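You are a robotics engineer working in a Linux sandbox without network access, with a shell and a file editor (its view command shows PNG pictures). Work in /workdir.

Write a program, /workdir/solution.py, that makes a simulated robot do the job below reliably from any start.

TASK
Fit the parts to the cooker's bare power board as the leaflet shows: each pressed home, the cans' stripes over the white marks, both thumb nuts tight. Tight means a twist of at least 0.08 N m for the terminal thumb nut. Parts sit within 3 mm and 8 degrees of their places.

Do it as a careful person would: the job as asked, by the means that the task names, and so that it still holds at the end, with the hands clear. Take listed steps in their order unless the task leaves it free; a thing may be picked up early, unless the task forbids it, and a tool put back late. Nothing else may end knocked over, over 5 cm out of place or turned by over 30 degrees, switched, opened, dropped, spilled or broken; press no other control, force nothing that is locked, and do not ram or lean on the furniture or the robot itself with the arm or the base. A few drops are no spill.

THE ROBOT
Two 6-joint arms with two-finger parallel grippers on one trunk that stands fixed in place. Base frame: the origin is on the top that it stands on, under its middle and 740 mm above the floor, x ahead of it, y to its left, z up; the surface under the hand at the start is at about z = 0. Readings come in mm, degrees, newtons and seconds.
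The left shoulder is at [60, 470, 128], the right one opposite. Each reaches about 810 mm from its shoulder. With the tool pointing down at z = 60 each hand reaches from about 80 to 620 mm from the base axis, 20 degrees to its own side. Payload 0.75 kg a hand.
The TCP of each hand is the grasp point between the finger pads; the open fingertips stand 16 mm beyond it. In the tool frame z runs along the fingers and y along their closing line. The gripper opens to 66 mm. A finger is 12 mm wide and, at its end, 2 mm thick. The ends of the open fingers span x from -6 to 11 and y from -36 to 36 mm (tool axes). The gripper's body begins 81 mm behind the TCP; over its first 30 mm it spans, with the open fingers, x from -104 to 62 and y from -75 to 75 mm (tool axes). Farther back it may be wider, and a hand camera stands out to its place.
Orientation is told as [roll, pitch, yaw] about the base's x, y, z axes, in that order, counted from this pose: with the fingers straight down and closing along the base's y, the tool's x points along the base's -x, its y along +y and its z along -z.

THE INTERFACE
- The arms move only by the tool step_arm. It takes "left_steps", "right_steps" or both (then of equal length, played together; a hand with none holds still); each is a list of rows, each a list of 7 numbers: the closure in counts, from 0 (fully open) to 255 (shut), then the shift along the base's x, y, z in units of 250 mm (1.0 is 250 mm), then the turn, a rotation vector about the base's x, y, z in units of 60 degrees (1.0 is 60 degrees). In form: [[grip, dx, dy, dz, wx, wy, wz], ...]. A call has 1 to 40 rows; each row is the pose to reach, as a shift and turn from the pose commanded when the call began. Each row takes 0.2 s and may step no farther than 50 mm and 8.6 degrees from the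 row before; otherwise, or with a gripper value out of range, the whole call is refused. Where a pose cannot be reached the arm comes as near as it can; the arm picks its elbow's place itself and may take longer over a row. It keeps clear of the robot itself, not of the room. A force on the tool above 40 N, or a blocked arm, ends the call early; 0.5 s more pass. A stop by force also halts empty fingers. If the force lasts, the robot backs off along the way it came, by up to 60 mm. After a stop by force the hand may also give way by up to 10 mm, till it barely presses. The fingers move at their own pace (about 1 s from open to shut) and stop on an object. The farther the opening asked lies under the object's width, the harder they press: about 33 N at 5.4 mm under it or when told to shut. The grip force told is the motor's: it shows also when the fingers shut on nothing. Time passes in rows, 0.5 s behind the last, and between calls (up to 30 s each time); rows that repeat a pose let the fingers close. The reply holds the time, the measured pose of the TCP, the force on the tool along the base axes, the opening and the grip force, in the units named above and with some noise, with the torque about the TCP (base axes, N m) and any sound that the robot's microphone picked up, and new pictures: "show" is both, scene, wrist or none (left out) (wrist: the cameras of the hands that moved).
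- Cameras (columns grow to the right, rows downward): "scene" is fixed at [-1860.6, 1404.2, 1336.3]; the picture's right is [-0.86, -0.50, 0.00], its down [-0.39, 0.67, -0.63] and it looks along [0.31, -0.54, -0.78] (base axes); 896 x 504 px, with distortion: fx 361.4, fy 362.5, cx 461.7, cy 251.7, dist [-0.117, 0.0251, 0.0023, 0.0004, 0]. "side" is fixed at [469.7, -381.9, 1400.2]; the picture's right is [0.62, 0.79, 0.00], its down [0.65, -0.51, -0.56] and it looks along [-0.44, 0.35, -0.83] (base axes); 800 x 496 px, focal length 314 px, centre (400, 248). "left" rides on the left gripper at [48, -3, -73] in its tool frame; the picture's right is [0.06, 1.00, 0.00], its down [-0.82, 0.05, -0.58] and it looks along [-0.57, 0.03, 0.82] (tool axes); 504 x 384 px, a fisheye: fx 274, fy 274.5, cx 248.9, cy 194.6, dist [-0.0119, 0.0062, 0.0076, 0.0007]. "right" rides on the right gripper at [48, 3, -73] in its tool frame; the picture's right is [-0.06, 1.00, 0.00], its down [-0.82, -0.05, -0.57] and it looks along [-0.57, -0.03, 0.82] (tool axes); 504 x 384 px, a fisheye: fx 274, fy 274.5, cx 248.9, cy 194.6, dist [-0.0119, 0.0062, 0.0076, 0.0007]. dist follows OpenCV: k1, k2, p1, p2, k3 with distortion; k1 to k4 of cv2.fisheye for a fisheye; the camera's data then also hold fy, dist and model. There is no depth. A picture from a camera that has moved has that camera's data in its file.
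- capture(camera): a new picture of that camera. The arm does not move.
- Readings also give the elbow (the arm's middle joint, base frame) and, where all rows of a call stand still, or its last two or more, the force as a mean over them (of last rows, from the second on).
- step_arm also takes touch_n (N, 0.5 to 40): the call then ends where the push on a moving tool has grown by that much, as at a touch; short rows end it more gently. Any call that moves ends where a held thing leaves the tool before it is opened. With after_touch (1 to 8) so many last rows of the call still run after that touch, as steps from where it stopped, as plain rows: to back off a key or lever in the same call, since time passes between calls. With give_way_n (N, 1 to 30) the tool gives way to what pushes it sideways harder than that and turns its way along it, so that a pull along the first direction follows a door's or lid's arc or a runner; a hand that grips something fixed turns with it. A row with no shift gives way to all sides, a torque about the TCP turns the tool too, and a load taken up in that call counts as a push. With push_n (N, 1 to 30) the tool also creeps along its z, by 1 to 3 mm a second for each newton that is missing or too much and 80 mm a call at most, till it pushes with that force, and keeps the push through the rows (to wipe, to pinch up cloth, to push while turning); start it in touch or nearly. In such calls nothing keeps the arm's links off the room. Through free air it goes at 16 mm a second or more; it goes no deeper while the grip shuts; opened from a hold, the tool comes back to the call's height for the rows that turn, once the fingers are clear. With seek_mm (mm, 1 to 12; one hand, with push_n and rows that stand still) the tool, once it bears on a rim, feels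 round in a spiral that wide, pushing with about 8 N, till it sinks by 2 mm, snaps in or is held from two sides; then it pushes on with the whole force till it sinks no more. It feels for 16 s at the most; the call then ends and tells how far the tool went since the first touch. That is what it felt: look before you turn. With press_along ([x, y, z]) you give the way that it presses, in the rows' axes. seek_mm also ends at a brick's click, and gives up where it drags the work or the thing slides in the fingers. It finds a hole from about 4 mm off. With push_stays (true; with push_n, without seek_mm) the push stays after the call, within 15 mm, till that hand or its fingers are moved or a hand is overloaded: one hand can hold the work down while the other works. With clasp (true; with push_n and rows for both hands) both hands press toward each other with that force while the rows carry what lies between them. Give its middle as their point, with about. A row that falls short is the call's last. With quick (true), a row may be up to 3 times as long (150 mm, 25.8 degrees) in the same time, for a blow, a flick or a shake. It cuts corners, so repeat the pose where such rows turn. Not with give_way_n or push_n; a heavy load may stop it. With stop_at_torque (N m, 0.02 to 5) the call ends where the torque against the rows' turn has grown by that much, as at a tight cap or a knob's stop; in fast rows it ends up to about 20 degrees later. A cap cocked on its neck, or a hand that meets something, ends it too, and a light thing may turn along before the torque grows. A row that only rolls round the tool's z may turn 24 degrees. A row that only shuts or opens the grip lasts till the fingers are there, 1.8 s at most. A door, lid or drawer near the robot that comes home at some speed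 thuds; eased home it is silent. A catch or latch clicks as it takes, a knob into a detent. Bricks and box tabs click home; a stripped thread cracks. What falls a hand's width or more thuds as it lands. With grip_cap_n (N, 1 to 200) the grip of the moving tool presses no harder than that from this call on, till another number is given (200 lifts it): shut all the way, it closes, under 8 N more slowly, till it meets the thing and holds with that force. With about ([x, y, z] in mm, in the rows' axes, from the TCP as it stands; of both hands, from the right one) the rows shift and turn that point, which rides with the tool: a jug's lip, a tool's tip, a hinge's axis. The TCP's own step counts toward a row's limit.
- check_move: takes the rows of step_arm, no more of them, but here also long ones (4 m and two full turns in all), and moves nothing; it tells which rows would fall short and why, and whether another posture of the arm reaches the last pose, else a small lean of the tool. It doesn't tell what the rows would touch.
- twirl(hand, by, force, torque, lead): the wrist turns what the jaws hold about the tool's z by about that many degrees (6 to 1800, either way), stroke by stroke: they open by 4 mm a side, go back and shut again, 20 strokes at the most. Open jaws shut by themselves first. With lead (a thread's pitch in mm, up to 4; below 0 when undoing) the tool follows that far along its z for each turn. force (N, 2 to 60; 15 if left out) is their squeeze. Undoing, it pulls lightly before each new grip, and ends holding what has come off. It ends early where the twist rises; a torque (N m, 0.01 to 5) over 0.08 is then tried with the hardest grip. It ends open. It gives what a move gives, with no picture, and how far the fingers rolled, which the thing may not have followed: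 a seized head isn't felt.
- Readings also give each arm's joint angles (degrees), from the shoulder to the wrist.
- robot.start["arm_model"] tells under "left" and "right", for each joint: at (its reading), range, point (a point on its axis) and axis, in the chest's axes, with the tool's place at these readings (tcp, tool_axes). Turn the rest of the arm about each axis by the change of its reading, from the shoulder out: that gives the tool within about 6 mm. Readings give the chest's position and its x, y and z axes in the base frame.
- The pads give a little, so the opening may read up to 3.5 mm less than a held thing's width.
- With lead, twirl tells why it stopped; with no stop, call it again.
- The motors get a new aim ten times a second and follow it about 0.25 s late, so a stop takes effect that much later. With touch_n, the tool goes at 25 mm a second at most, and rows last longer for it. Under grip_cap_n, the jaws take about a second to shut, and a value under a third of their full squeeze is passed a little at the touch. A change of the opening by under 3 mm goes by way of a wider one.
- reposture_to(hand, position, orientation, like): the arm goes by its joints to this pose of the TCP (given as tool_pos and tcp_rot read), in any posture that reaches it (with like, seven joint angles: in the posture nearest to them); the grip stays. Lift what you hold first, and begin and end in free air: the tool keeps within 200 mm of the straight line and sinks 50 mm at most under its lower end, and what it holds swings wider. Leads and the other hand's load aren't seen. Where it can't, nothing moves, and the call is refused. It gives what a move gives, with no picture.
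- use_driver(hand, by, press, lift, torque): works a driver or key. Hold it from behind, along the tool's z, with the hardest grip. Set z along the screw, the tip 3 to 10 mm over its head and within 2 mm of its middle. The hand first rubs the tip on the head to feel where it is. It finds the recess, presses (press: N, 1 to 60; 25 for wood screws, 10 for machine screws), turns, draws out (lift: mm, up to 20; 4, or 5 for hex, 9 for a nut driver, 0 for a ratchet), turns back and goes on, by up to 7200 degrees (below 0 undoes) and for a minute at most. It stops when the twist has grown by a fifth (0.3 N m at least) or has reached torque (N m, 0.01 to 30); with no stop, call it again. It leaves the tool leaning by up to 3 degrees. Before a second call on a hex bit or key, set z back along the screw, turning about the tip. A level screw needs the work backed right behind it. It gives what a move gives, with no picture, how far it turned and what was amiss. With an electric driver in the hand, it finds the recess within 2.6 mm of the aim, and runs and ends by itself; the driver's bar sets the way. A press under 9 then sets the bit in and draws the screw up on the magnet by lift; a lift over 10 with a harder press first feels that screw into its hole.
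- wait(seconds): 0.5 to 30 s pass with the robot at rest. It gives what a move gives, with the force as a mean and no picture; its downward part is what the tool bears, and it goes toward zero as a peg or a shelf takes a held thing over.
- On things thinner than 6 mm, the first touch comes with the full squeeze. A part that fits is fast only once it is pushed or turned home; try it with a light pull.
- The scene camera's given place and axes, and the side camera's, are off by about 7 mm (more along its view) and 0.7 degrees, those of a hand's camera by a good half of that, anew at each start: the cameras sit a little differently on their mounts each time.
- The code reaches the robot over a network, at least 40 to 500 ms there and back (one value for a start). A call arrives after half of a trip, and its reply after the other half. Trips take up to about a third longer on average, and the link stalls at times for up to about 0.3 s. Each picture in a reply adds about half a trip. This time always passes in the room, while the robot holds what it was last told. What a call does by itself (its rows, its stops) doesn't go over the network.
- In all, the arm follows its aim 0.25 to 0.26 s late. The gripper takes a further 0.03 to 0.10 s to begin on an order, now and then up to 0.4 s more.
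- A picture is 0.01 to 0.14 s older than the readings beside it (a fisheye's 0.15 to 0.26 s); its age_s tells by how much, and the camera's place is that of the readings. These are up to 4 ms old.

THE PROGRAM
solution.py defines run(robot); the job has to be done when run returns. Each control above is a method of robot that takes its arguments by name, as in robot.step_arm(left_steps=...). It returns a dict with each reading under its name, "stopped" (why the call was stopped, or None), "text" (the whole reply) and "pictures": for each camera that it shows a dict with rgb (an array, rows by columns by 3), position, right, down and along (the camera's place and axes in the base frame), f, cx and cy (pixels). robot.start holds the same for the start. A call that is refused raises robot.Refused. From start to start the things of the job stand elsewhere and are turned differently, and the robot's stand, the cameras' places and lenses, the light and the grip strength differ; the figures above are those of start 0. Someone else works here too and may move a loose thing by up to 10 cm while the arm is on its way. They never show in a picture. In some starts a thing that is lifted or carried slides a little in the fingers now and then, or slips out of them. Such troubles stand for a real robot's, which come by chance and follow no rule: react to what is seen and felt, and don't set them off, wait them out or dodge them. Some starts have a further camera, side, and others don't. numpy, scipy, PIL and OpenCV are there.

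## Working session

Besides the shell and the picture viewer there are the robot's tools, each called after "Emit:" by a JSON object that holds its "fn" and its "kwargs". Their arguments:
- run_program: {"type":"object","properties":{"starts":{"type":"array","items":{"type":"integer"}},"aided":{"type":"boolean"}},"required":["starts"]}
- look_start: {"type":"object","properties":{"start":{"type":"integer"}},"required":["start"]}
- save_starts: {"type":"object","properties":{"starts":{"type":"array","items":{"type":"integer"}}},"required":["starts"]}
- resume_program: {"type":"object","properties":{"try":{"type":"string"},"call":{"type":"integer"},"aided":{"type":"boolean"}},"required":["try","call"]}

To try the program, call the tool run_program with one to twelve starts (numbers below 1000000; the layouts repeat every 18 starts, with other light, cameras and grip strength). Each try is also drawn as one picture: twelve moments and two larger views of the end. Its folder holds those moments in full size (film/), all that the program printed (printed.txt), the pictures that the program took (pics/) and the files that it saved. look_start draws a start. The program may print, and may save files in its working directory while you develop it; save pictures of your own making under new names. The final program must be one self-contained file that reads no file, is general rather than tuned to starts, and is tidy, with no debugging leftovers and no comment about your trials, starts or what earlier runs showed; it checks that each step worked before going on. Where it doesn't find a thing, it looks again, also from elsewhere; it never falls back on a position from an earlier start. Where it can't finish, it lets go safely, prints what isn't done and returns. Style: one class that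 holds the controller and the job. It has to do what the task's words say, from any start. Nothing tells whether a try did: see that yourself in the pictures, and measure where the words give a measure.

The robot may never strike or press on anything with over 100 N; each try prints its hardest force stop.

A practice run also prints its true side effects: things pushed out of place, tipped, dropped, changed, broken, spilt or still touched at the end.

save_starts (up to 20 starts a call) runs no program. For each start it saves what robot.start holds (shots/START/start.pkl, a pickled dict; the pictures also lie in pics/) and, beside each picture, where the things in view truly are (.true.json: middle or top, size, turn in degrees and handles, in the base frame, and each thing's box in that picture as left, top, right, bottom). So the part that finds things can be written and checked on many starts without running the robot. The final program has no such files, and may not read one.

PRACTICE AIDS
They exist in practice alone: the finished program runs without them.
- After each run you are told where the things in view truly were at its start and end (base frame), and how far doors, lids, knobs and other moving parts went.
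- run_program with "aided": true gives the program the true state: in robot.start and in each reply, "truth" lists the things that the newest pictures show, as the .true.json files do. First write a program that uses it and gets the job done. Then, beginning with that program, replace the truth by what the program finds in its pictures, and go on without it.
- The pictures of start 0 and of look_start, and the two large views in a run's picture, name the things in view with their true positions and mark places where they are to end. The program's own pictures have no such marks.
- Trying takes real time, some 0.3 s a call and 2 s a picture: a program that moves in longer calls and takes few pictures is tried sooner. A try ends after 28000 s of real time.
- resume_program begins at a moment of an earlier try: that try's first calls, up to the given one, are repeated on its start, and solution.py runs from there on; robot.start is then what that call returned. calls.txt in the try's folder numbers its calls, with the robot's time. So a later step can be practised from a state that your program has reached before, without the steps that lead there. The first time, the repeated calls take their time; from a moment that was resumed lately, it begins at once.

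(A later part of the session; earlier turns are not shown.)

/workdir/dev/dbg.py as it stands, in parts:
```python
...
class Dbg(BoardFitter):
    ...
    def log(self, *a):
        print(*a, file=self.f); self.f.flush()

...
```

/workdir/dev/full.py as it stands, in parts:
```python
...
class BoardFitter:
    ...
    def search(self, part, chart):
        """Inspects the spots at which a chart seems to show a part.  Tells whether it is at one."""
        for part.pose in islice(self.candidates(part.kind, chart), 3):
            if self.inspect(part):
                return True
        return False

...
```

```bash
cd /workdir/dev; timeout 200 python3 nv.py r22 s220 29:99 174 raw 174; grep -h "inspect at\|sits" ../runs/029_start*/log.txt >/dev/null; python3 - <<'E'
import glob,re,collections
D=collections.defaultdict(list)
for f in glob.glob('/workdir/runs/02[689]_start*/log.txt'):
    tag=None
    for l in open(f):
        if '====' in l: tag=l.split('==== ')[1].split('  ')[0]
        m=re.search(r'(inspect|sits|again) .*score=(\S+) share=(\S+)',l)
        if m and tag:
            z=re.search(r'at\[\S+ \S+ (\S+)\]',l)
            if m[1]=='sits' or z and float(z[1])>44 and float(m[3])>.45: D[tag,m[1]].append((float(m[2]),float(m[3])))
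for k,v in sorted(D.items()):
    print(k,len(v),'scores',[round(a) for a,b in sorted(v)[:6]],'shares',sorted(b for a,b in v)[:5])
E
sed -n '/^def patch_of/,/^def strokes_seen/p' ../src/35_parts.py
```

```text
('black box', 'sits') 25 scores [9, 36, 41, 44, 49, 54] shares [0.62, 0.66, 0.67, 0.67, 0.67]
('blue box', 'sits') 25 scores [178, 184, 187, 188, 193, 199] shares [0.7, 0.72, 0.73, 0.73, 0.73]
('blue can', 'sits') 54 scores [25, 25, 29, 29, 34, 35] shares [0.69, 0.72, 0.74, 0.75, 0.75]
('brown can', 'sits') 26 scores [56, 58, 59, 59, 61, 64] shares [0.76, 0.77, 0.77, 0.77, 0.78]
('buzzer', 'inspect') 7 scores [23, 31, 35, 43, 51, 62] shares [0.59, 0.67, 0.77, 0.79, 0.79]
('buzzer', 'sits') 28 scores [28, 31, 31, 32, 33, 34] shares [0.68, 0.73, 0.73, 0.76, 0.77]
('choke', 'sits') 25 scores [80, 96, 98, 99, 103, 103] shares [0.61, 0.67, 0.71, 0.73, 0.73]
('clip', 'inspect') 20 scores [32, 32, 33, 33, 33, 33] shares [0.66, 0.66, 0.67, 0.67, 0.67]
('clip', 'sits') 50 scores [10, 14, 18, 18, 23, 24] shares [0.44, 0.53, 0.56, 0.56, 0.58]
('fuse', 'inspect') 3 scores [8, 9, 11] shares [0.68, 0.75, 0.78]
('fuse', 'sits') 27 scores [11, 15, 16, 16, 16, 18] shares [0.82, 0.83, 0.83, 0.84, 0.84]
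('heat sink', 'sits') 25 scores [288, 305, 330, 342, 348, 349] shares [0.73, 0.74, 0.75, 0.76, 0.76]
('nut', 'inspect') 57 scores [9, 14, 17, 20, 21, 22] shares [0.59, 0.6, 0.64, 0.65, 0.65]
('nut', 'sits') 53 scores [-13, 0, 2, 3, 3, 3] shares [0.55, 0.62, 0.64, 0.65, 0.65]
('rectifier', 'inspect') 1 scores [35] shares [0.71]
('rectifier', 'sits') 27 scores [-7, -5, -3, -3, -3, -2] shares [0.56, 0.64, 0.65, 0.66, 0.66]
('transformer', 'sits') 27 scores [59, 60, 64, 65, 65, 68] shares [0.64, 0.65, 0.68, 0.68, 0.71]
('transistor', 'sits') 27 scores [-4, -2, -1, 0, 1, 2] shares [0.6, 0.62, 0.65, 0.66, 0.67]
('varistor', 'sits') 27 scores [40, 47, 52, 52, 53, 55] shares [0.72, 0.75, 0.77, 0.8, 0.8]
('yellow box', 'sits') 26 scores [-1, 12, 19, 29, 29, 31] shares [0.71, 0.71, 0.72, 0.72, 0.73]
def patch_of(view, centre, reach, scenery, coarseness=1.0):
    """A flat picture of the surroundings of a point, and how much each paint stands out from the scenery in it."""
    eye = view.pose[:3, 3]
    along = unit(centre - eye)
    right = unit(np.cross(view.pose[:3, Y], along))
    patch = Record(eye=eye, axes=np.c_[right, np.cross(along, right), along], distance=norm(centre - eye))
    focal = view.lens.focal[0] / coarseness
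    patch.step = patch.distance / focal
    half = int(reach / patch.step)
    patch.matrix = np.array([[focal, 0, half], [0, focal, half], [0, 0, 1]]) @ inverse(pose(patch.axes, eye))[:3]
    pixels = project(view, apply(pose(patch.axes, centre), grid((half, half), 1) * patch.step))
    rgb, patch.free = sample(view.rgb, pixels), sample(view.free, pixels)
    shades = SHADE_OF[rgb]
    patch.free[[0, -1]] = patch.free[:, [0, -1]] = 0
    patch.image = blur(shades, 0.6)
    expected = np.full(patch.free.shape, -1, np.int32)
    for thing in scenery:
        there, nearer = box_distance(apply(thing.into, [centre, centre - 10 * along]), thing.half)
        behind = nearer > there or thing.high[Z] < max(centre[Z], FOAM_Z + 3)
        draw_hull(expected, patch, thing.corners, int(behind) * (thing.paints | IN_SHADE))
        draw_hull(expected, patch, thing.top, int(behind) * thing.paints)
    patch.free &= cv2.erode(np.uint8(expected != 0), np.ones((5, 5)))
    likely = view.arm.palette[shades[..., 0], shades[..., 1], shades[..., 2]].transpose(2, 0, 1)
    light = rgb.sum(2, np.float32)
    for paint in (PAINT[name] for name in GROUNDS[:3]):
        bare = (expected == 1 << paint) & (patch.free > 0) & (likely[paint] > -9)
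        if bare.sum() > 50:
            likely[paint] -= np.clip((0.6 - light / np.median(light[bare])) / 0.05, 0, 4)
    slack = np.ones((2 * int(1.5 / patch.step + 1) + 1,) * 2)
    possible = np.array([cv2.dilate(np.uint8(expected >> paint & 1), slack) for paint in PAINT.values()])
    evidence = np.clip((likely - (likely - 4 + 4 * possible).max(0) - 0.15) / 3, -1, 1)
    metal, stripes = np.maximum(evidence[PAINT['metal']], -0.7) / 2, striped(patch.image[..., 1], 6 / patch.step)
    evidence[PAINT['metal']], evidence[PAINT['fins']] = metal - stripes / 2, (metal + stripes) / 2
    patch.evidence = evidence * patch.free
    return patch


def cover(patches, skin, poses):
    """For each pose, the area (mm2) in which a part so posed explains the colours better than the scenery does."""
    total = 0
    telling = np.float32(np.clip(2 * poses[:, Z, :3] @ unit(skin.normals).T - 0.5, 0.1 + 0.9 * (skin.paints != PAINT['metal']), 1))
    for patch in patches:
        M, eyes = np.float32(patch.matrix @ poses), np.float32(apply(inverse(poses), [patch.eye])[:, 0])
        u, v, depth = (M[..., :3] @ skin.points.T + M[..., 3:]).swapaxes(0, 1)
        u, v = (np.clip(w / depth + 0.5, 0, len(patch.free) - 1).astype(np.int32) for w in (u, v))
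        facing = np.maximum(eyes @ skin.normals.T - (skin.points * skin.normals).sum(1), 0)
        total += (telling * facing / (depth * depth * depth) * patch.evidence[skin.paints, v, u]).sum(1) * patch.distance ** 2
    return total / len(patches)


def centred(kind, R, middle):
    return pose(R, middle - R @ kind.middle)


def middle_of(kind, T):
    return apply(T, [kind.middle])[..., 0, :]


def rough_poses(patches, kind, middle, count):
    """Unlike poses near a point that explain the colours well, the best first, and their scores."""
    random = np.random.default_rng(0)

    def improve(poses, strides):
        for stride in strides:
            noise = random.normal(0, stride, (len(poses), 14, 6)) * (np.arange(14) > 0)[:, None]
            R = spin(noise[..., 3:].reshape(-1, 3) * 70 / kind.radius).reshape(-1, 14, 3, 3) @ poses[:, None, :3, :3]
            trials = centred(kind, R, middle_of(kind, poses)[:, None] + noise[..., :3])
            scores = cover(patches, kind.skins[0], trials.reshape(-1, 4, 4)).reshape(-1, 14)
            poses = trials[range(len(poses)), scores.argmax(1)]
        order = np.argsort(-scores.max(1))
        return poses[order], scores.max(1)[order]

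    for wanted, strides in ((4, (4, 4, 3, 2, 1.5)), (count, (2, 2, 1.5, 1.2, 1, 0.7, 0.5))):
        poses, chosen = centred(kind, ATTITUDES[:60 * wanted], middle), []
        scores = cover(patches, kind.skins[0], poses)
        for _ in range(wanted):
            chosen.append(poses[scores.argmax()])
            scores[(poses[:, :3, :3] * chosen[-1][:3, :3]).sum((1, 2)) > 2.6] = -np.inf
        poses, scores = improve(np.array(chosen), strides)
        middle = middle_of(kind, poses[0])
    return poses, scores


def strokes_seen(patch, kind, T):
```

View /tmp/o.png

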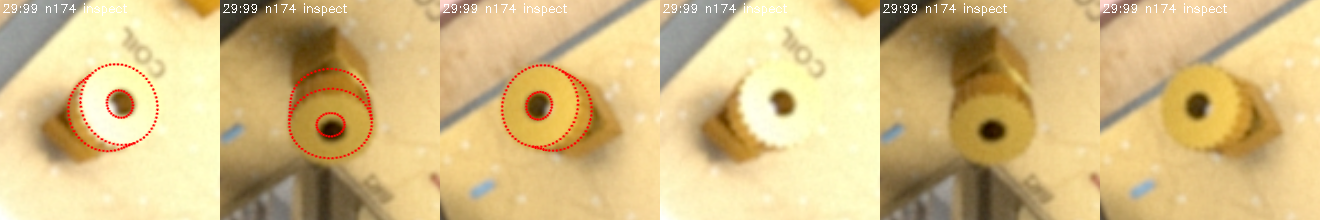

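```bash
cd /workdir/dev; ./S 29:90 buzzer 1 "" "anchor|hover|misfit" | cut -c1-190
```

```text
n308 ==== buzzer t=1780 real=3045
n309 again d[0.2 -0.1 0.1] r[0 0 0] sc=94 sh=0.73
n311 chain RL 21.1 (w14 t120 p[0 0 2]) (w14 t0 p[0 0 8]) picktilt 30
n312 pregrasp d[0.1 0.1 0] r[0 0 0] sh=0.74 opening=19.00
n313 take off=[0.4 0.7 -0.8] opening=12.40
n314 feel d[0.2 0.1 0.1] r[1 0 0] sc=71 sh=0.86
n315 chain RL 15.2 (w14 t119 p[0 -1 2]) (w14 t0 p[0 0 8])
n316 examine d[0.9 -0.2 2.2] r[2 0 0] sure=True slid=False sc=[11.4 61.1]
n317 pregrasp d[0.7 -0.8 -0.7] r[0 0 0] sh=0.68 opening=20.00
n318 take off=[-0.1 -0.3 -0.1] opening=12.60
n319 feel d[-0.1 -0.3 0.1] r[0 1 0] sc=64 sh=0.86
n320 chain LRL 35.5 (w14 t1 p[0 0 8]) (w14 t180 p[0 0 2]) (w14 t15 p[0 0 8])
n321 examine d[0.9 -0.4 -2.8] r[0 0 -6] sure=True slid=False sc=[33.4 66.5]
n322 pregrasp d[0.5 0.5 -0.1] r[0 0 0] sh=0.73 opening=20.00
n323 take off=[0.3 -0.4 0] opening=16.90
n324 TROUBLE why=the right hand missed the buzzer
n325 chain LRL 43.4 (w14 t1 p[0 0 8]) (w14 t180 p[0 0 2]) (w14 t15 p[0 0 8])
n326 examine d[-1.7 -0.4 -0.1] r[0 0 9] sure=True slid=False sc=[31.7 67.6]
n327 pregrasp d[0.1 -0.2 0.2] r[0 0 0] sh=0.81 opening=20.00
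n328 take off=[-0.1 0.2 -0.3] opening=12.40
n329 feel d[-0.1 -0.5 0.2] r[1 0 0] sc=51 sh=0.86
n330 chain RL 14.4 (w14 t179 p[0 0 2]) (w14 t15 p[0 0 8])
n331 examine d[1.4 -0.5 0.3] r[0 0 0] sure=True slid=False sc=[15.9 61.7]
n332 pregrasp d[-0.1 -0.4 -0.9] r[0 0 0] sh=0.66 opening=20.00
n333 take off=[0 0.3 -0.3] opening=12.80
n334 feel d[0.3 0.4 0.3] r[0 1 0] sc=38 sh=0.93
n335 chain L 1 (w14 t16 p[0 0 8])
n337 feel d[0.3 0.2 0.3] r[0 0 0] sc=57 sh=0.81
n340 feel d[0 -0.1 0] r[0 0 0] sc=61 sh=0.79
n342 push force=-1 off=[-0.7 -0.5 4.3]
n343 push force=5 off=[-0.6 -0.3 3.9]
n344 push force=10 off=[-0.5 -0.2 3.9]
n345 push force=14 off=[-1 0.2 -1]
n346 push force=18 off=[-1.1 0.2 -2.8]
n347 push force=22 off=[-1.2 0.2 -2.8]
n351 inspect at[253 -57 47] up[0 0 1] sc=61 sh=0.83 lead=0.00
n355 inspect at[253 -57 47] up[0 0 1] sc=43 sh=0.84 lead=0.28
n357 push force=-1 off=[0 -0.6 0.4]
n358 push force=5 off=[0.3 -0.3 0.1]
n359 push force=10 off=[0.4 -0.4 0]
n360 push force=14 off=[0.5 -0.4 -0.1]
n361 push force=18 off=[0.6 -0.4 -0.1]
n362 push force=22 off=[0.6 -0.4 -0.5]
n363 pressed home name=buzzer height=-0.46 sounds=
n367 again d[0.5 0 0] r[0 0 0] sc=63 sh=0.84
n368 chain R 0.2 (w14 t0 p[0 0 8]) picktilt 2
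n369 pregrasp d[-0.3 0.4 -0.1] r[0 0 0] sh=0.80 opening=25.00
n370 take off=[0.4 -0.1 -0.5] opening=12.60
n371 TROUBLE why=the buzzer sticks fast
n375 inspect at[270 -57 50] up[0 -1 0] sc=82 sh=0.77 lead=14.60
n376 chain RL 42.4 (w14 t90 p[0 0 2]) (w14 t15 p[0 0 8]) picktilt 2
n377 pregrasp d[-0.4 0.3 -0.2] r[0 0 0] sh=0.80 opening=25.00
n378 take off=[0.2 0.2 -0.1] opening=12.80
n379 feel d[0.1 0.1 0.1] r[0 0 0] sc=57 sh=0.86
n380 chain RL 27.9 (w14 t90 p[0 0 2]) (w14 t15 p[0 0 8])
n381 examine d[1.3 -0.8 -0.7] r[-1 0 0] sure=False slid=False sc=[19.2 71.8]
n382 pregrasp d[0.3 -0.3 -0.3] r[0 0 0] sh=0.79 opening=20.00
n383 take off=[0.3 0 0.1] opening=12.90
n384 feel d[0.1 -0.3 -0.1] r[0 0 0] sc=37 sh=0.84
n385 chain L 0.8 (w14 t15 p[0 0 7])
n387 feel d[-0.1 -0.2 0.1] r[0 0 0] sc=58 sh=0.80
n390 feel d[0 0 0] r[0 0 0] sc=61 sh=0.78
n392 push force=-1 off=[0.5 -1.4 6.6]
n393 push force=5 off=[0.4 -1 4.8]
n394 push force=10 off=[0.4 -0.6 4.3]
n395 push force=14 off=[0.4 0.5 -1.1] sounds=snap
n398 sits d[1.4 0 0.1] r[0 2 0] sc=32 sh=0.87 flipped=32.38
n399 ==== blue can t=2280 real=3753
```

```bash
cd /workdir/dev; ./S 29:96 buzzer 1 "" "anchor|hover|misfit" | cut -c1-190
```

```text
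n300 ==== buzzer t=1663 real=2888
n301 again d[0.4 0.1 0.4] r[0 0 0] sc=93 sh=0.78
n303 chain LR 17.4 (w14 t120 p[0 0 2]) (w14 t0 p[0 0 8]) picktilt 30
n304 pregrasp d[0.2 0.1 -0.1] r[-1 0 0] sh=0.81 opening=28.00
n305 take off=[0 0.4 -0.5] opening=12.40
n306 feel d[0 0.4 0] r[0 0 0] sc=78 sh=0.89
n307 chain LR 15.6 (w14 t120 p[0 0 2]) (w14 t0 p[0 0 8])
n308 examine d[-0.3 -1.1 -1.6] r[0 0 0] sure=True slid=False sc=[18.4 54.8]
n309 pregrasp d[-0.3 0.9 0.1] r[0 0 0] sh=0.62 opening=20.00
n310 take off=[0.5 -0.2 0] opening=12.80
n311 feel d[0.2 0.5 0.3] r[-1 0 0] sc=42 sh=0.82
n312 chain R 3.4 (w14 t1 p[0 -1 7])
n314 feel d[-0.4 0 0] r[0 0 0] sc=42 sh=0.81
n317 feel d[0 0 0] r[0 0 0] sc=38 sh=0.80
n319 push force=-1 off=[0.1 1.1 5.8]
n320 push force=5 off=[-0.1 1 4.7]
n321 push force=10 off=[-0.1 0.9 3.7]
n322 push force=14 off=[-0.3 0.7 1.4]
n323 push force=18 off=[-0.6 0.4 -0.8] sounds=snap
n328 sits d[-0.6 1.1 -0.3] r[0 1 0] sc=44 sh=0.80 flipped=44.81
n332 inspect at[243 -58 46] up[0 -0.1 1] sc=51 sh=0.79 lead=0.38
n336 inspect at[243 -57 46] up[0 0 1] sc=35 sh=0.79 lead=0.13
n337 chain R 0.2 (w14 t0 p[0 0 8]) picktilt 1
n338 pregrasp d[0.1 0.9 0] r[0 0 0] sh=0.83 opening=28.00
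n339 take off=[-0.4 0 -0.2] opening=12.40
n340 TROUBLE why=the buzzer sticks fast
n344 inspect at[241 -60 50] up[0.1 0 1] sc=31 sh=0.59 lead=0.07
n348 inspect at[241 -59 50] up[0 0 1] sc=23 sh=0.67 lead=0.81
n349 chain L 10.1 (w14 t0 p[0 0 2]) picktilt 3
n353 pregrasp d[0.4 0.5 0.2] r[0 0 0] sh=0.81 opening=28.00
n354 take off=[0.1 -0.7 -0.2] opening=12.30
! l pick/rock_loose heard: pop
n355 feel d[-0.2 0.4 -0.2] r[1 3 0] sc=35 sh=0.83
n356 chain L 6.6 (w14 t3 p[0 0 3])
n357 examine d[-1.3 -0.1 -1] r[7 -4 -1] sure=False slid=False sc=[23.2 51.4]
n358 chain LRL 43 (w14 t7 p[0 -1 3]) (w14 t180 p[0 0 2]) (w14 t15 p[0 0 8])
n359 examine d[-1.1 -0.9 1.7] r[0 1 -1] sure=True slid=False sc=[16.1 45.6]
n360 pregrasp d[-1.1 -0.7 0.3] r[0 0 0] sh=0.35 opening=20.00
n361 take off=[-0.2 0.7 -0.1] opening=16.90
n362 TROUBLE why=the right hand missed the buzzer
n363 chain LRL 45.9 (w14 t7 p[0 -1 3]) (w14 t180 p[0 0 2]) (w14 t15 p[0 0 8])
n364 examine d[-1.1 -0.9 0.3] r[-1 -1 0] sure=True slid=False sc=[16.5 45.5]
n365 pregrasp d[0.2 -1.5 0.2] r[0 0 0] sh=0.33 opening=20.00
n366 take off=[0 0.4 -0.4] opening=14.80
n367 feel d[0.2 1.9 -0.9] r[-1 0 0] sc=28 sh=0.72
n368 chain RL 17.1 (w14 t179 p[0 -2 3]) (w14 t15 p[0 0 8])
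n369 examine d[0.8 -0.6 -1] r[-1 0 0] sure=True slid=False sc=[5.4 49.5]
n370 pregrasp d[0.3 0 -0.2] r[0 0 0] sh=0.63 opening=20.00
n371 take off=[0.4 -0.1 -0.4] opening=12.80
n372 feel d[-0.1 0.1 -0.1] r[0 1 0] sc=31 sh=0.90
n373 chain L 0.9 (w14 t16 p[0 0 8])
n375 feel d[0.2 0.1 0.2] r[0 0 0] sc=46 sh=0.81
n378 feel d[0 0.1 0] r[0 0 0] sc=53 sh=0.77
n380 push force=-1 off=[1.3 -1.2 5.2]
n381 push force=5 off=[1.3 -0.7 4.8]
n382 push force=10 off=[0.9 -0.6 4.5]
n383 push force=14 off=[0.9 -0.3 4.2]
n384 push force=18 off=[0.9 -0.4 3.9]
n385 push force=22 off=[0.7 -0.5 3.9]
n386 chain L 1.1 (w14 t16 p[0 0 7])
n388 feel d[0 -0.2 -0.1] r[0 0 0] sc=45 sh=0.80
n391 feel d[0 0.1 0] r[0 0 0] sc=51 sh=0.78
n394 feel d[0 0 0] r[0 0 0] sc=52 sh=0.78
n396 push force=-1 off=[1 -0.7 6]
n397 push force=5 off=[0.8 -0.6 5.2]
n398 push force=10 off=[0.1 -0.8 4.6]
n399 push force=14 off=[0.1 -0.8 4.6]
n400 push force=18 off=[0.2 -0.7 4.4]
n401 push force=22 off=[0.1 -0.7 4.2]
n402 chain L 2.6 (w14 t17 p[1 0 6])
n403 examine d[1.1 1.5 -0.3] r[1 -5 7] sure=False slid=False sc=[24.2 47.5]
n404 chain L 1.6 (w14 t12 p[1 0 6])
n406 feel d[0.1 -0.2 0.1] r[0 0 0] sc=58 sh=0.85
n409 feel d[0 0 0] r[0 0 0] sc=52 sh=0.78
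n411 push force=-1 off=[0.5 -1.4 6.2]
n412 push force=5 off=[0.4 -0.6 3.1]
n413 push force=10 off=[0.5 -0.1 -0.1] sounds=snap
n416 sits d[-0.3 0 -0.3] r[0 2 0] sc=31 sh=0.82 flipped=31.49
n417 ==== blue can t=2241 real=3806
```

```bash
cd /workdir/dev; for s in 92 95 98 102; do echo == $s; grep -v "^  #\|^  view" ../runs/029_start$s/log.txt | grep -v "anchor\|misfit" | grep -B4 -A5 "TROUBLE" | cut -c1-170; done
```

```text
== 92
n351 #792 chain RL 16.7 (w12 t105 p[0.0 0.0 3.5]) (w12 t0 p[0.0 0.0 16.5]) picktilt 42 
n352 #794 pregrasp d[0.9 1.3 0.0] r[-1.6 0.2 -0.1] share=0.85 opening=17.50
! #796 r pick/close_on/creep stopped in row 5 (right hand): the force on the tool changed by as much as was asked; the commanded pose now lies on the row's line, as far a
n353 #799 take  off=[-0.6 -0.7 -3.1] opening=0.00 width=12.50
n354 #801 TROUBLE  why=the right hand missed the blue can
n355 #805 inspect at[108.4 -269.4 7.5] up[-1.0 0.0 0.0] score=86.28 share=0.68 lead=25.00
n357 #805 chain RLR 24.7 (w12 t75 p[0.0 0.0 16.5]) (w12 t135 p[0.0 0.0 3.5]) (w12 t0 p[0.0 0.0 16.5]) picktilt 20 
n358 #807 pregrasp d[0.4 -1.0 0.2] r[-1.2 0.2 -0.1] share=0.78 opening=20.50
n359 #816 take  off=[0.7 -0.0 -1.4] opening=11.00 width=12.50
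n360 #818 feel d[-0.3 0.1 -0.3] r[0.1 0.2 -1.7] best=0 score=87.01 share=0.88
== 95
n350 #787 take  off=[-1.7 0.2 -1.3] opening=12.50 width=14.00
n351 #789 feel d[-0.7 -0.1 -0.4] r[2.6 0.6 0.0] best=0 score=70.12 share=0.76
n352 #789 chain LR 14.3 (w14 t108 p[0.5 0.7 0.9]) (w14 t0 p[0.0 0.0 7.5]) 
! #790 l examine/<genexpr>/travel heard: thud | stopped in row 8 (left hand): the held thing left the tool; the commanded pose is now the measured one
n353 #791 TROUBLE  why=the buzzer left the fingers
n357 #795 inspect at[256.5 63.3 48.0] up[-0.8 -0.6 0.1] score=-5.97 share=0.36 lead=5.03
n361 #798 inspect at[258.0 66.7 50.9] up[-0.1 -0.9 0.5] score=-25.10 share=0.37 lead=1.75
n365 #802 candidates buzzer  found=[(45, 102, -158)]
n366 #806 inspect at[101.9 -158.9 7.9] up[-0.9 0.5 -0.0] score=78.92 share=0.55 lead=12.16
n368 #806 chain RL 16.1 (w14 t120 p[0.0 0.0 2.5]) (w14 t0 p[0.0 0.0 7.5]) picktilt 30 
--
n422 #928 inspect at[231.9 -242.6 18.3] up[0.3 1.0 -0.0] score=86.18 share=0.63 lead=11.30
n424 #928 chain RL 13.0 (w12 t105 p[0.0 0.0 3.5]) (w12 t0 p[0.0 0.0 16.5]) picktilt 14 
n425 #930 pregrasp d[0.1 -0.5 0.4] r[-0.1 0.2 0.0] share=0.73 opening=26.50
! #932 r pick/close_on/creep stopped in row 5 (right hand): the force on the tool changed by as much as was asked; the commanded pose now lies on the row's line, as far a
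n426 #936 TROUBLE  why=the right hand missed the blue can
n427 #940 inspect at[231.9 -242.7 18.0] up[0.2 1.0 -0.0] score=92.78 share=0.62 lead=12.35
n429 #940 chain RL 19.5 (w12 t105 p[0.0 0.0 3.5]) (w12 t0 p[0.0 0.0 16.5]) picktilt 15 
n430 #943 pregrasp d[-0.2 -1.0 0.4] r[-0.1 -0.3 0.0] share=0.73 opening=20.50
n431 #952 take  off=[0.5 -0.3 -1.6] opening=11.20 width=12.50
n432 #954 feel d[0.6 -0.1 -0.3] r[1.4 0.0 2.5] best=0 score=87.65 share=0.53
== 98
n367 #829 ==== brown can  t=2092 real=3412
n368 #832 again d[-0.1 0.7 0.1] r[3.0 -0.7 1.4] score=191.33 share=0.75
n370 #832 chain RL 18.1 (w16 t90 p[0.0 0.0 12.5]) (w16 t0 p[0.0 0.0 21.5]) picktilt 18 
n371 #837 pregrasp d[-0.2 0.5 0.2] r[0.1 -0.0 0.1] share=0.71 opening=21.00
n372 #850 TROUBLE  why=the right hand missed the brown can
n373 #854 inspect at[413.6 0.4 4.8] up[-0.3 -1.0 -0.0] score=188.71 share=0.75 lead=22.83
n375 #854 chain LR 18.4 (w16 t105 p[0.0 0.0 3.5]) (w16 t15 p[0.0 0.0 21.5]) picktilt 19 
n376 #854 nudge  start=[403.0 18.9 7.6] end=[412.5 2.4 7.6] middle=[413.6 0.4 4.8] tilt=25.00 cost=-6.61
n377 #866 inspect at[419.3 -10.4 3.9] up[-0.3 -1.0 -0.0] score=196.21 share=0.78 lead=25.41
n379 #866 chain LR 12.7 (w16 t105 p[0.0 0.0 3.5]) (w16 t15 p[0.0 0.0 21.5]) picktilt 15 
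== 102
n344 #744 again d[-0.1 0.3 0.1] r[0.8 0.4 -0.4] score=108.31 share=0.69
n346 #744 chain RL 16.1 (w12 t90 p[0.0 0.0 3.5]) (w12 t15 p[0.0 0.0 16.5]) picktilt 16 
n347 #747 pregrasp d[-0.5 -0.3 -0.4] r[0.3 -1.3 0.1] share=0.80 opening=17.50
! #749 r pick/close_on/creep stopped in row 4 (right hand): the force on the tool changed by as much as was asked; the commanded pose now lies on the row's line, as far a
n348 #753 TROUBLE  why=the right hand missed the blue can
n349 #758 inspect at[48.0 -267.0 6.3] up[-0.3 1.0 -0.1] score=104.06 share=0.68 lead=13.95
n351 #758 chain RL 21.9 (w12 t90 p[0.0 0.0 3.5]) (w12 t0 p[0.0 0.0 16.5]) picktilt 17 
n352 #760 pregrasp d[0.2 0.3 0.5] r[0.2 -1.1 0.0] share=0.78 opening=17.50
n353 #769 take  off=[-0.6 0.8 -0.7] opening=11.10 width=12.50
n354 #771 feel d[0.2 0.2 0.4] r[-1.1 0.7 -0.0] best=0 score=64.99 share=0.79
--
n402 #860 again d[-0.3 -0.5 -0.2] r[-0.7 0.4 -0.6] score=169.89 share=0.71
n404 #860 chain RL 17.7 (w16 t90 p[0.0 0.0 3.5]) (w16 t0 p[0.0 0.0 21.5]) picktilt 16 
n405 #862 pregrasp d[0.4 0.4 0.1] r[-0.3 -0.9 0.0] share=0.77 opening=21.00
! #865 r pick/close_on/creep stopped in row 3 (right hand): the force on the tool changed by as much as was asked; the commanded pose now lies on the row's line, as far a
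n406 #869 TROUBLE  why=the right hand missed the brown can
n407 #873 inspect at[88.4 -328.8 7.3] up[-0.3 -1.0 -0.0] score=181.82 share=0.74 lead=42.79
n409 #873 chain RL 22.7 (w16 t90 p[0.0 0.0 3.5]) (w16 t0 p[0.0 0.0 21.5]) picktilt 15 
n410 #873 nudge  start=[97.7 -312.6 12.3] end=[88.2 -329.1 12.3] middle=[88.4 -328.8 7.3] tilt=25.00 cost=-11.15
n411 #884 inspect at[80.7 -340.3 7.6] up[-0.3 -1.0 -0.0] score=179.44 share=0.77 lead=41.57
n413 #884 chain RL 15.8 (w16 t75 p[0.0 0.0 3.5]) (w16 t15 p[0.0 0.0 21.5]) picktilt 21 
```

```bash
cd /workdir/dev; for a in "92 793 801" "95 929 936" "102 746 753" "102 861 869"; do set -- $a; echo == $1; awk -v a=$2 -v b=$3 '/^  #/{n=substr($1,2)+0; if(n>=a&&n<=b)print}' ../runs/029_start$1/log.txt | cut -c1-170; done; echo; for f in ../runs/02[89]_start*/log.txt; do grep -c "^! .*force on the tool changed" $f; done | tr '\n' ' '; grep -h -A8 "^! .*force on the tool changed" ../runs/02[89]_start*/log.txt | grep "^!\|^n" | cut -c1-110
```

```text
== 92
  #793 1775s r pick/close_on/set_opening [55.6, -204.2, 47.8] [0.7, 23.4, 79.3] F [-0.6, -0.9, 0.9] op 17.9 0.0  
  #794 1778s r close_on/go/travel [68.8, -250.7, 40.8] [-40.1, 9.0, 99.3] F [0.0, 0.4, 2.1] op 17.9 0.0 quick=True 
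  #795 1780s r pick/close_on/creep [83.3, -253.7, 23.8] [-40.2, 9.4, 101.0] F [1.0, 0.8, -2.1] op 17.9 0.1  
  #796 1782s r pick/close_on/creep [90.6, -253.0, 16.5] [-40.1, 8.9, 101.0] F [0.7, 0.3, 2.8] op 17.5 0.0 touch_n=25 stopped in row 5 (right hand): the force on the tool 
  #797 1783s l creep/relax/resync [333.4, 423.4, 211.3] [1.0, 0.1, -17.0] F [0.7, 0.9, -1.3] op 66.1 0.0  
  #798 1784s r creep/relax/resync [90.7, -253.0, 16.6] [-40.2, 9.0, 101.0] F [-1.0, -1.7, -0.6] op 17.5 0.1  
  #799 1784s r pick/close_on/take/set_opening [88.7, -250.8, 19.7] [-40.3, 8.4, 101.4] F [-4.5, -1.6, 7.9] op 0.0 21.3  
  #800 1787s r pick/close_on/withdraw/set_opening [88.2, -250.6, 19.8] [-40.3, 8.2, 101.4] F [0.1, 0.6, -0.1] op 17.9 0.0  
  #801 1789s r close_on/withdraw/slide [62.0, -250.3, 48.5] [-40.4, 8.3, 101.5] F [-3.8, 6.7, -1.8] op 17.9 0.1  
== 95
  #929 2081s r pick/close_on/set_opening [235.7, -252.1, 61.4] [-7.8, -30.7, 122.0] F [1.9, -0.4, 0.0] op 26.1 0.0  
  #930 2084s r close_on/go/travel [224.5, -256.0, 62.7] [-0.8, -13.6, 49.2] F [-0.4, 0.9, -1.6] op 26.1 0.0 quick=True 
  #931 2086s r pick/close_on/creep [227.8, -252.0, 43.0] [-0.8, -13.6, 49.4] F [1.4, 2.1, 0.1] op 26.1 0.0  
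  #932 2087s r pick/close_on/creep [229.5, -249.0, 36.0] [-0.7, -13.9, 49.4] F [-1.9, -2.9, -1.4] op 26.1 0.2 touch_n=25 stopped in row 5 (right hand): the force on the t
  #933 2088s l creep/relax/resync [347.9, 413.2, 208.0] [0.3, -4.1, -10.8] F [0.1, 0.4, -1.4] op 66.0 0.1  
  #934 2089s r creep/relax/resync [229.5, -249.0, 36.1] [-0.7, -13.9, 49.4] F [-0.4, 1.2, 0.0] op 26.1 0.0  
  #935 2090s r pick/close_on/withdraw/set_opening [229.5, -249.0, 36.1] [-0.7, -14.0, 49.4] F [1.6, 0.2, 0.0] op 26.1 0.1  
  #936 2092s r close_on/withdraw/slide [222.3, -256.6, 72.4] [-0.8, -14.0, 49.3] F [0.2, 0.2, -1.0] op 26.1 0.1  
== 102
  #746 1829s r close_on/go/travel [26.8, -261.4, 49.3] [14.9, -0.1, -98.8] F [-3.4, 10.5, -2.5] op 17.2 0.0 quick=True 
  #747 1830s r close_on/go/travel [30.6, -264.6, 48.4] [15.3, -1.8, -86.1] F [-1.7, 3.0, -2.0] op 17.2 0.1 quick=True 
  #748 1833s r pick/close_on/creep [36.1, -265.6, 30.8] [14.8, -1.6, -87.3] F [0.7, -3.1, 0.6] op 17.2 0.0  
  #749 1834s r pick/close_on/creep [37.4, -264.5, 24.3] [15.0, -1.1, -87.5] F [-0.3, -0.4, 2.7] op 17.4 0.4 touch_n=25 stopped in row 4 (right hand): the force on the too
  #750 1835s l creep/relax/resync [338.4, 419.6, 209.4] [0.1, -0.6, -11.3] F [0.3, 0.7, -1.1] op 17.2 0.0  
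  #751 1836s r creep/relax/resync [37.3, -264.5, 24.4] [15.0, -1.1, -87.5] F [0.2, -0.9, -1.3] op 17.2 0.0  
  #752 1837s r pick/close_on/withdraw/set_opening [37.3, -264.5, 24.4] [15.0, -1.1, -87.5] F [-0.1, -0.6, 0.0] op 17.2 0.1  
  #753 1840s r close_on/withdraw/slide [27.0, -262.9, 60.1] [15.3, -1.1, -87.7] F [0.2, 2.8, -2.3] op 17.2 0.1  
== 102
  #861 2073s r pick/close_on/set_opening [29.5, -259.8, 48.1] [-2.3, 21.4, 73.9] F [-0.9, -7.3, -1.6] op 21.0 0.1  
  #862 2076s r close_on/go/travel [74.2, -309.5, 48.9] [12.7, 1.6, -173.4] F [-1.5, 3.6, -2.4] op 21.0 0.2 quick=True 
  #863 2078s r pick/close_on/creep [74.1, -314.9, 32.0] [12.6, 1.4, -172.3] F [-1.8, -1.4, -2.7] op 21.0 0.0  
  #864 2080s r pick/close_on/creep/settle [74.3, -314.5, 32.3] [12.5, 1.5, -172.3] F [-1.5, -1.5, -1.9] op 21.0 0.1  
  #865 2081s r pick/close_on/creep [75.1, -313.3, 29.7] [11.8, 1.5, -172.5] F [-1.0, -1.8, 7.8] op 20.6 0.0 touch_n=25 stopped in row 3 (right hand): the force on the too
  #866 2082s l creep/relax/resync [336.7, 420.8, 209.7] [-0.3, -0.7, 11.7] F [1.6, 0.2, 0.0] op 18.0 0.1  
  #867 2083s r creep/relax/resync [75.2, -313.3, 29.8] [11.8, 1.4, -172.5] F [-1.5, 0.7, 1.8] op 20.6 0.1  
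  #868 2084s r pick/close_on/withdraw/set_opening [75.2, -313.3, 29.8] [11.8, 1.4, -172.5] F [-2.3, 0.6, 0.4] op 20.6 0.1  
  #869 2086s r close_on/withdraw/slide [73.7, -304.3, 65.4] [12.1, 1.3, -172.7] F [1.2, 3.8, -2.3] op 21.0 0.0  

0 0 0 0 1 0 2 0 0 0 2 0 1 1 0 0 2 0 0 0 0 ! #461 r pick/close_on/creep head pan, tilt: [-5.5, 65.7] | stopped in row 8 (right hand): the force on the to
n210 #464 take  off=[1.7 0.5 -2.7] opening=14.00 width=16.00
n211 #466 feel d[1.1 0.2 -0.2] r[-0.4 1.9 -0.1] TRUE[-5.4 3.1 -1.1] tilt 0 best=0 score=61.76 share=0.82
! #1002 r pick/close_on/creep stopped in row 7 (right hand): the force on the tool changed by as much as was a
n453 #1005 take  off=[-0.9 1.2 0.6] opening=34.60 width=36.00
n454 #1007 feel d[-0.2 1.0 -1.0] r[-2.4 0.2 0.0] TRUE[-0.8 2.7 2.2] tilt 90 best=0 score=235.73 share=0.77
! #1046 r pick/close_on/creep stopped in row 5 (right hand): the force on the tool changed by as much as was a
n478 #1050 TROUBLE  why=the right hand missed the choke
! #749 r pick/close_on/creep stopped in row 4 (right hand): the force on the tool changed by as much as was as
n348 #753 TROUBLE  why=the right hand missed the blue can
! #865 r pick/close_on/creep stopped in row 3 (right hand): the force on the tool changed by as much as was as
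n406 #869 TROUBLE  why=the right hand missed the brown can
! #305 l pick/close_on/creep stopped in row 3 (left hand): the force on the tool changed by as much as was ask
n145 #308 take  off=[0.9 0.0 -1.7] opening=11.00 width=12.00
n146 #310 feel d[-0.4 -0.4 -0.1] r[0.0 -0.4 0.1] best=0 score=24.69 share=0.49
! #796 r pick/close_on/creep stopped in row 5 (right hand): the force on the tool changed by as much as was as
n353 #799 take  off=[-0.6 -0.7 -3.1] opening=0.00 width=12.50
n354 #801 TROUBLE  why=the right hand missed the blue can
! #784 l pick/close_on/creep stopped in row 5 (left hand): the force on the tool changed by as much as was ask
n350 #787 take  off=[-1.7 0.2 -1.3] opening=12.50 width=14.00
n351 #789 feel d[-0.7 -0.1 -0.4] r[2.6 0.6 0.0] best=0 score=70.12 share=0.76
! #932 r pick/close_on/creep stopped in row 5 (right hand): the force on the tool changed by as much as was as
n426 #936 TROUBLE  why=the right hand missed the blue can
```

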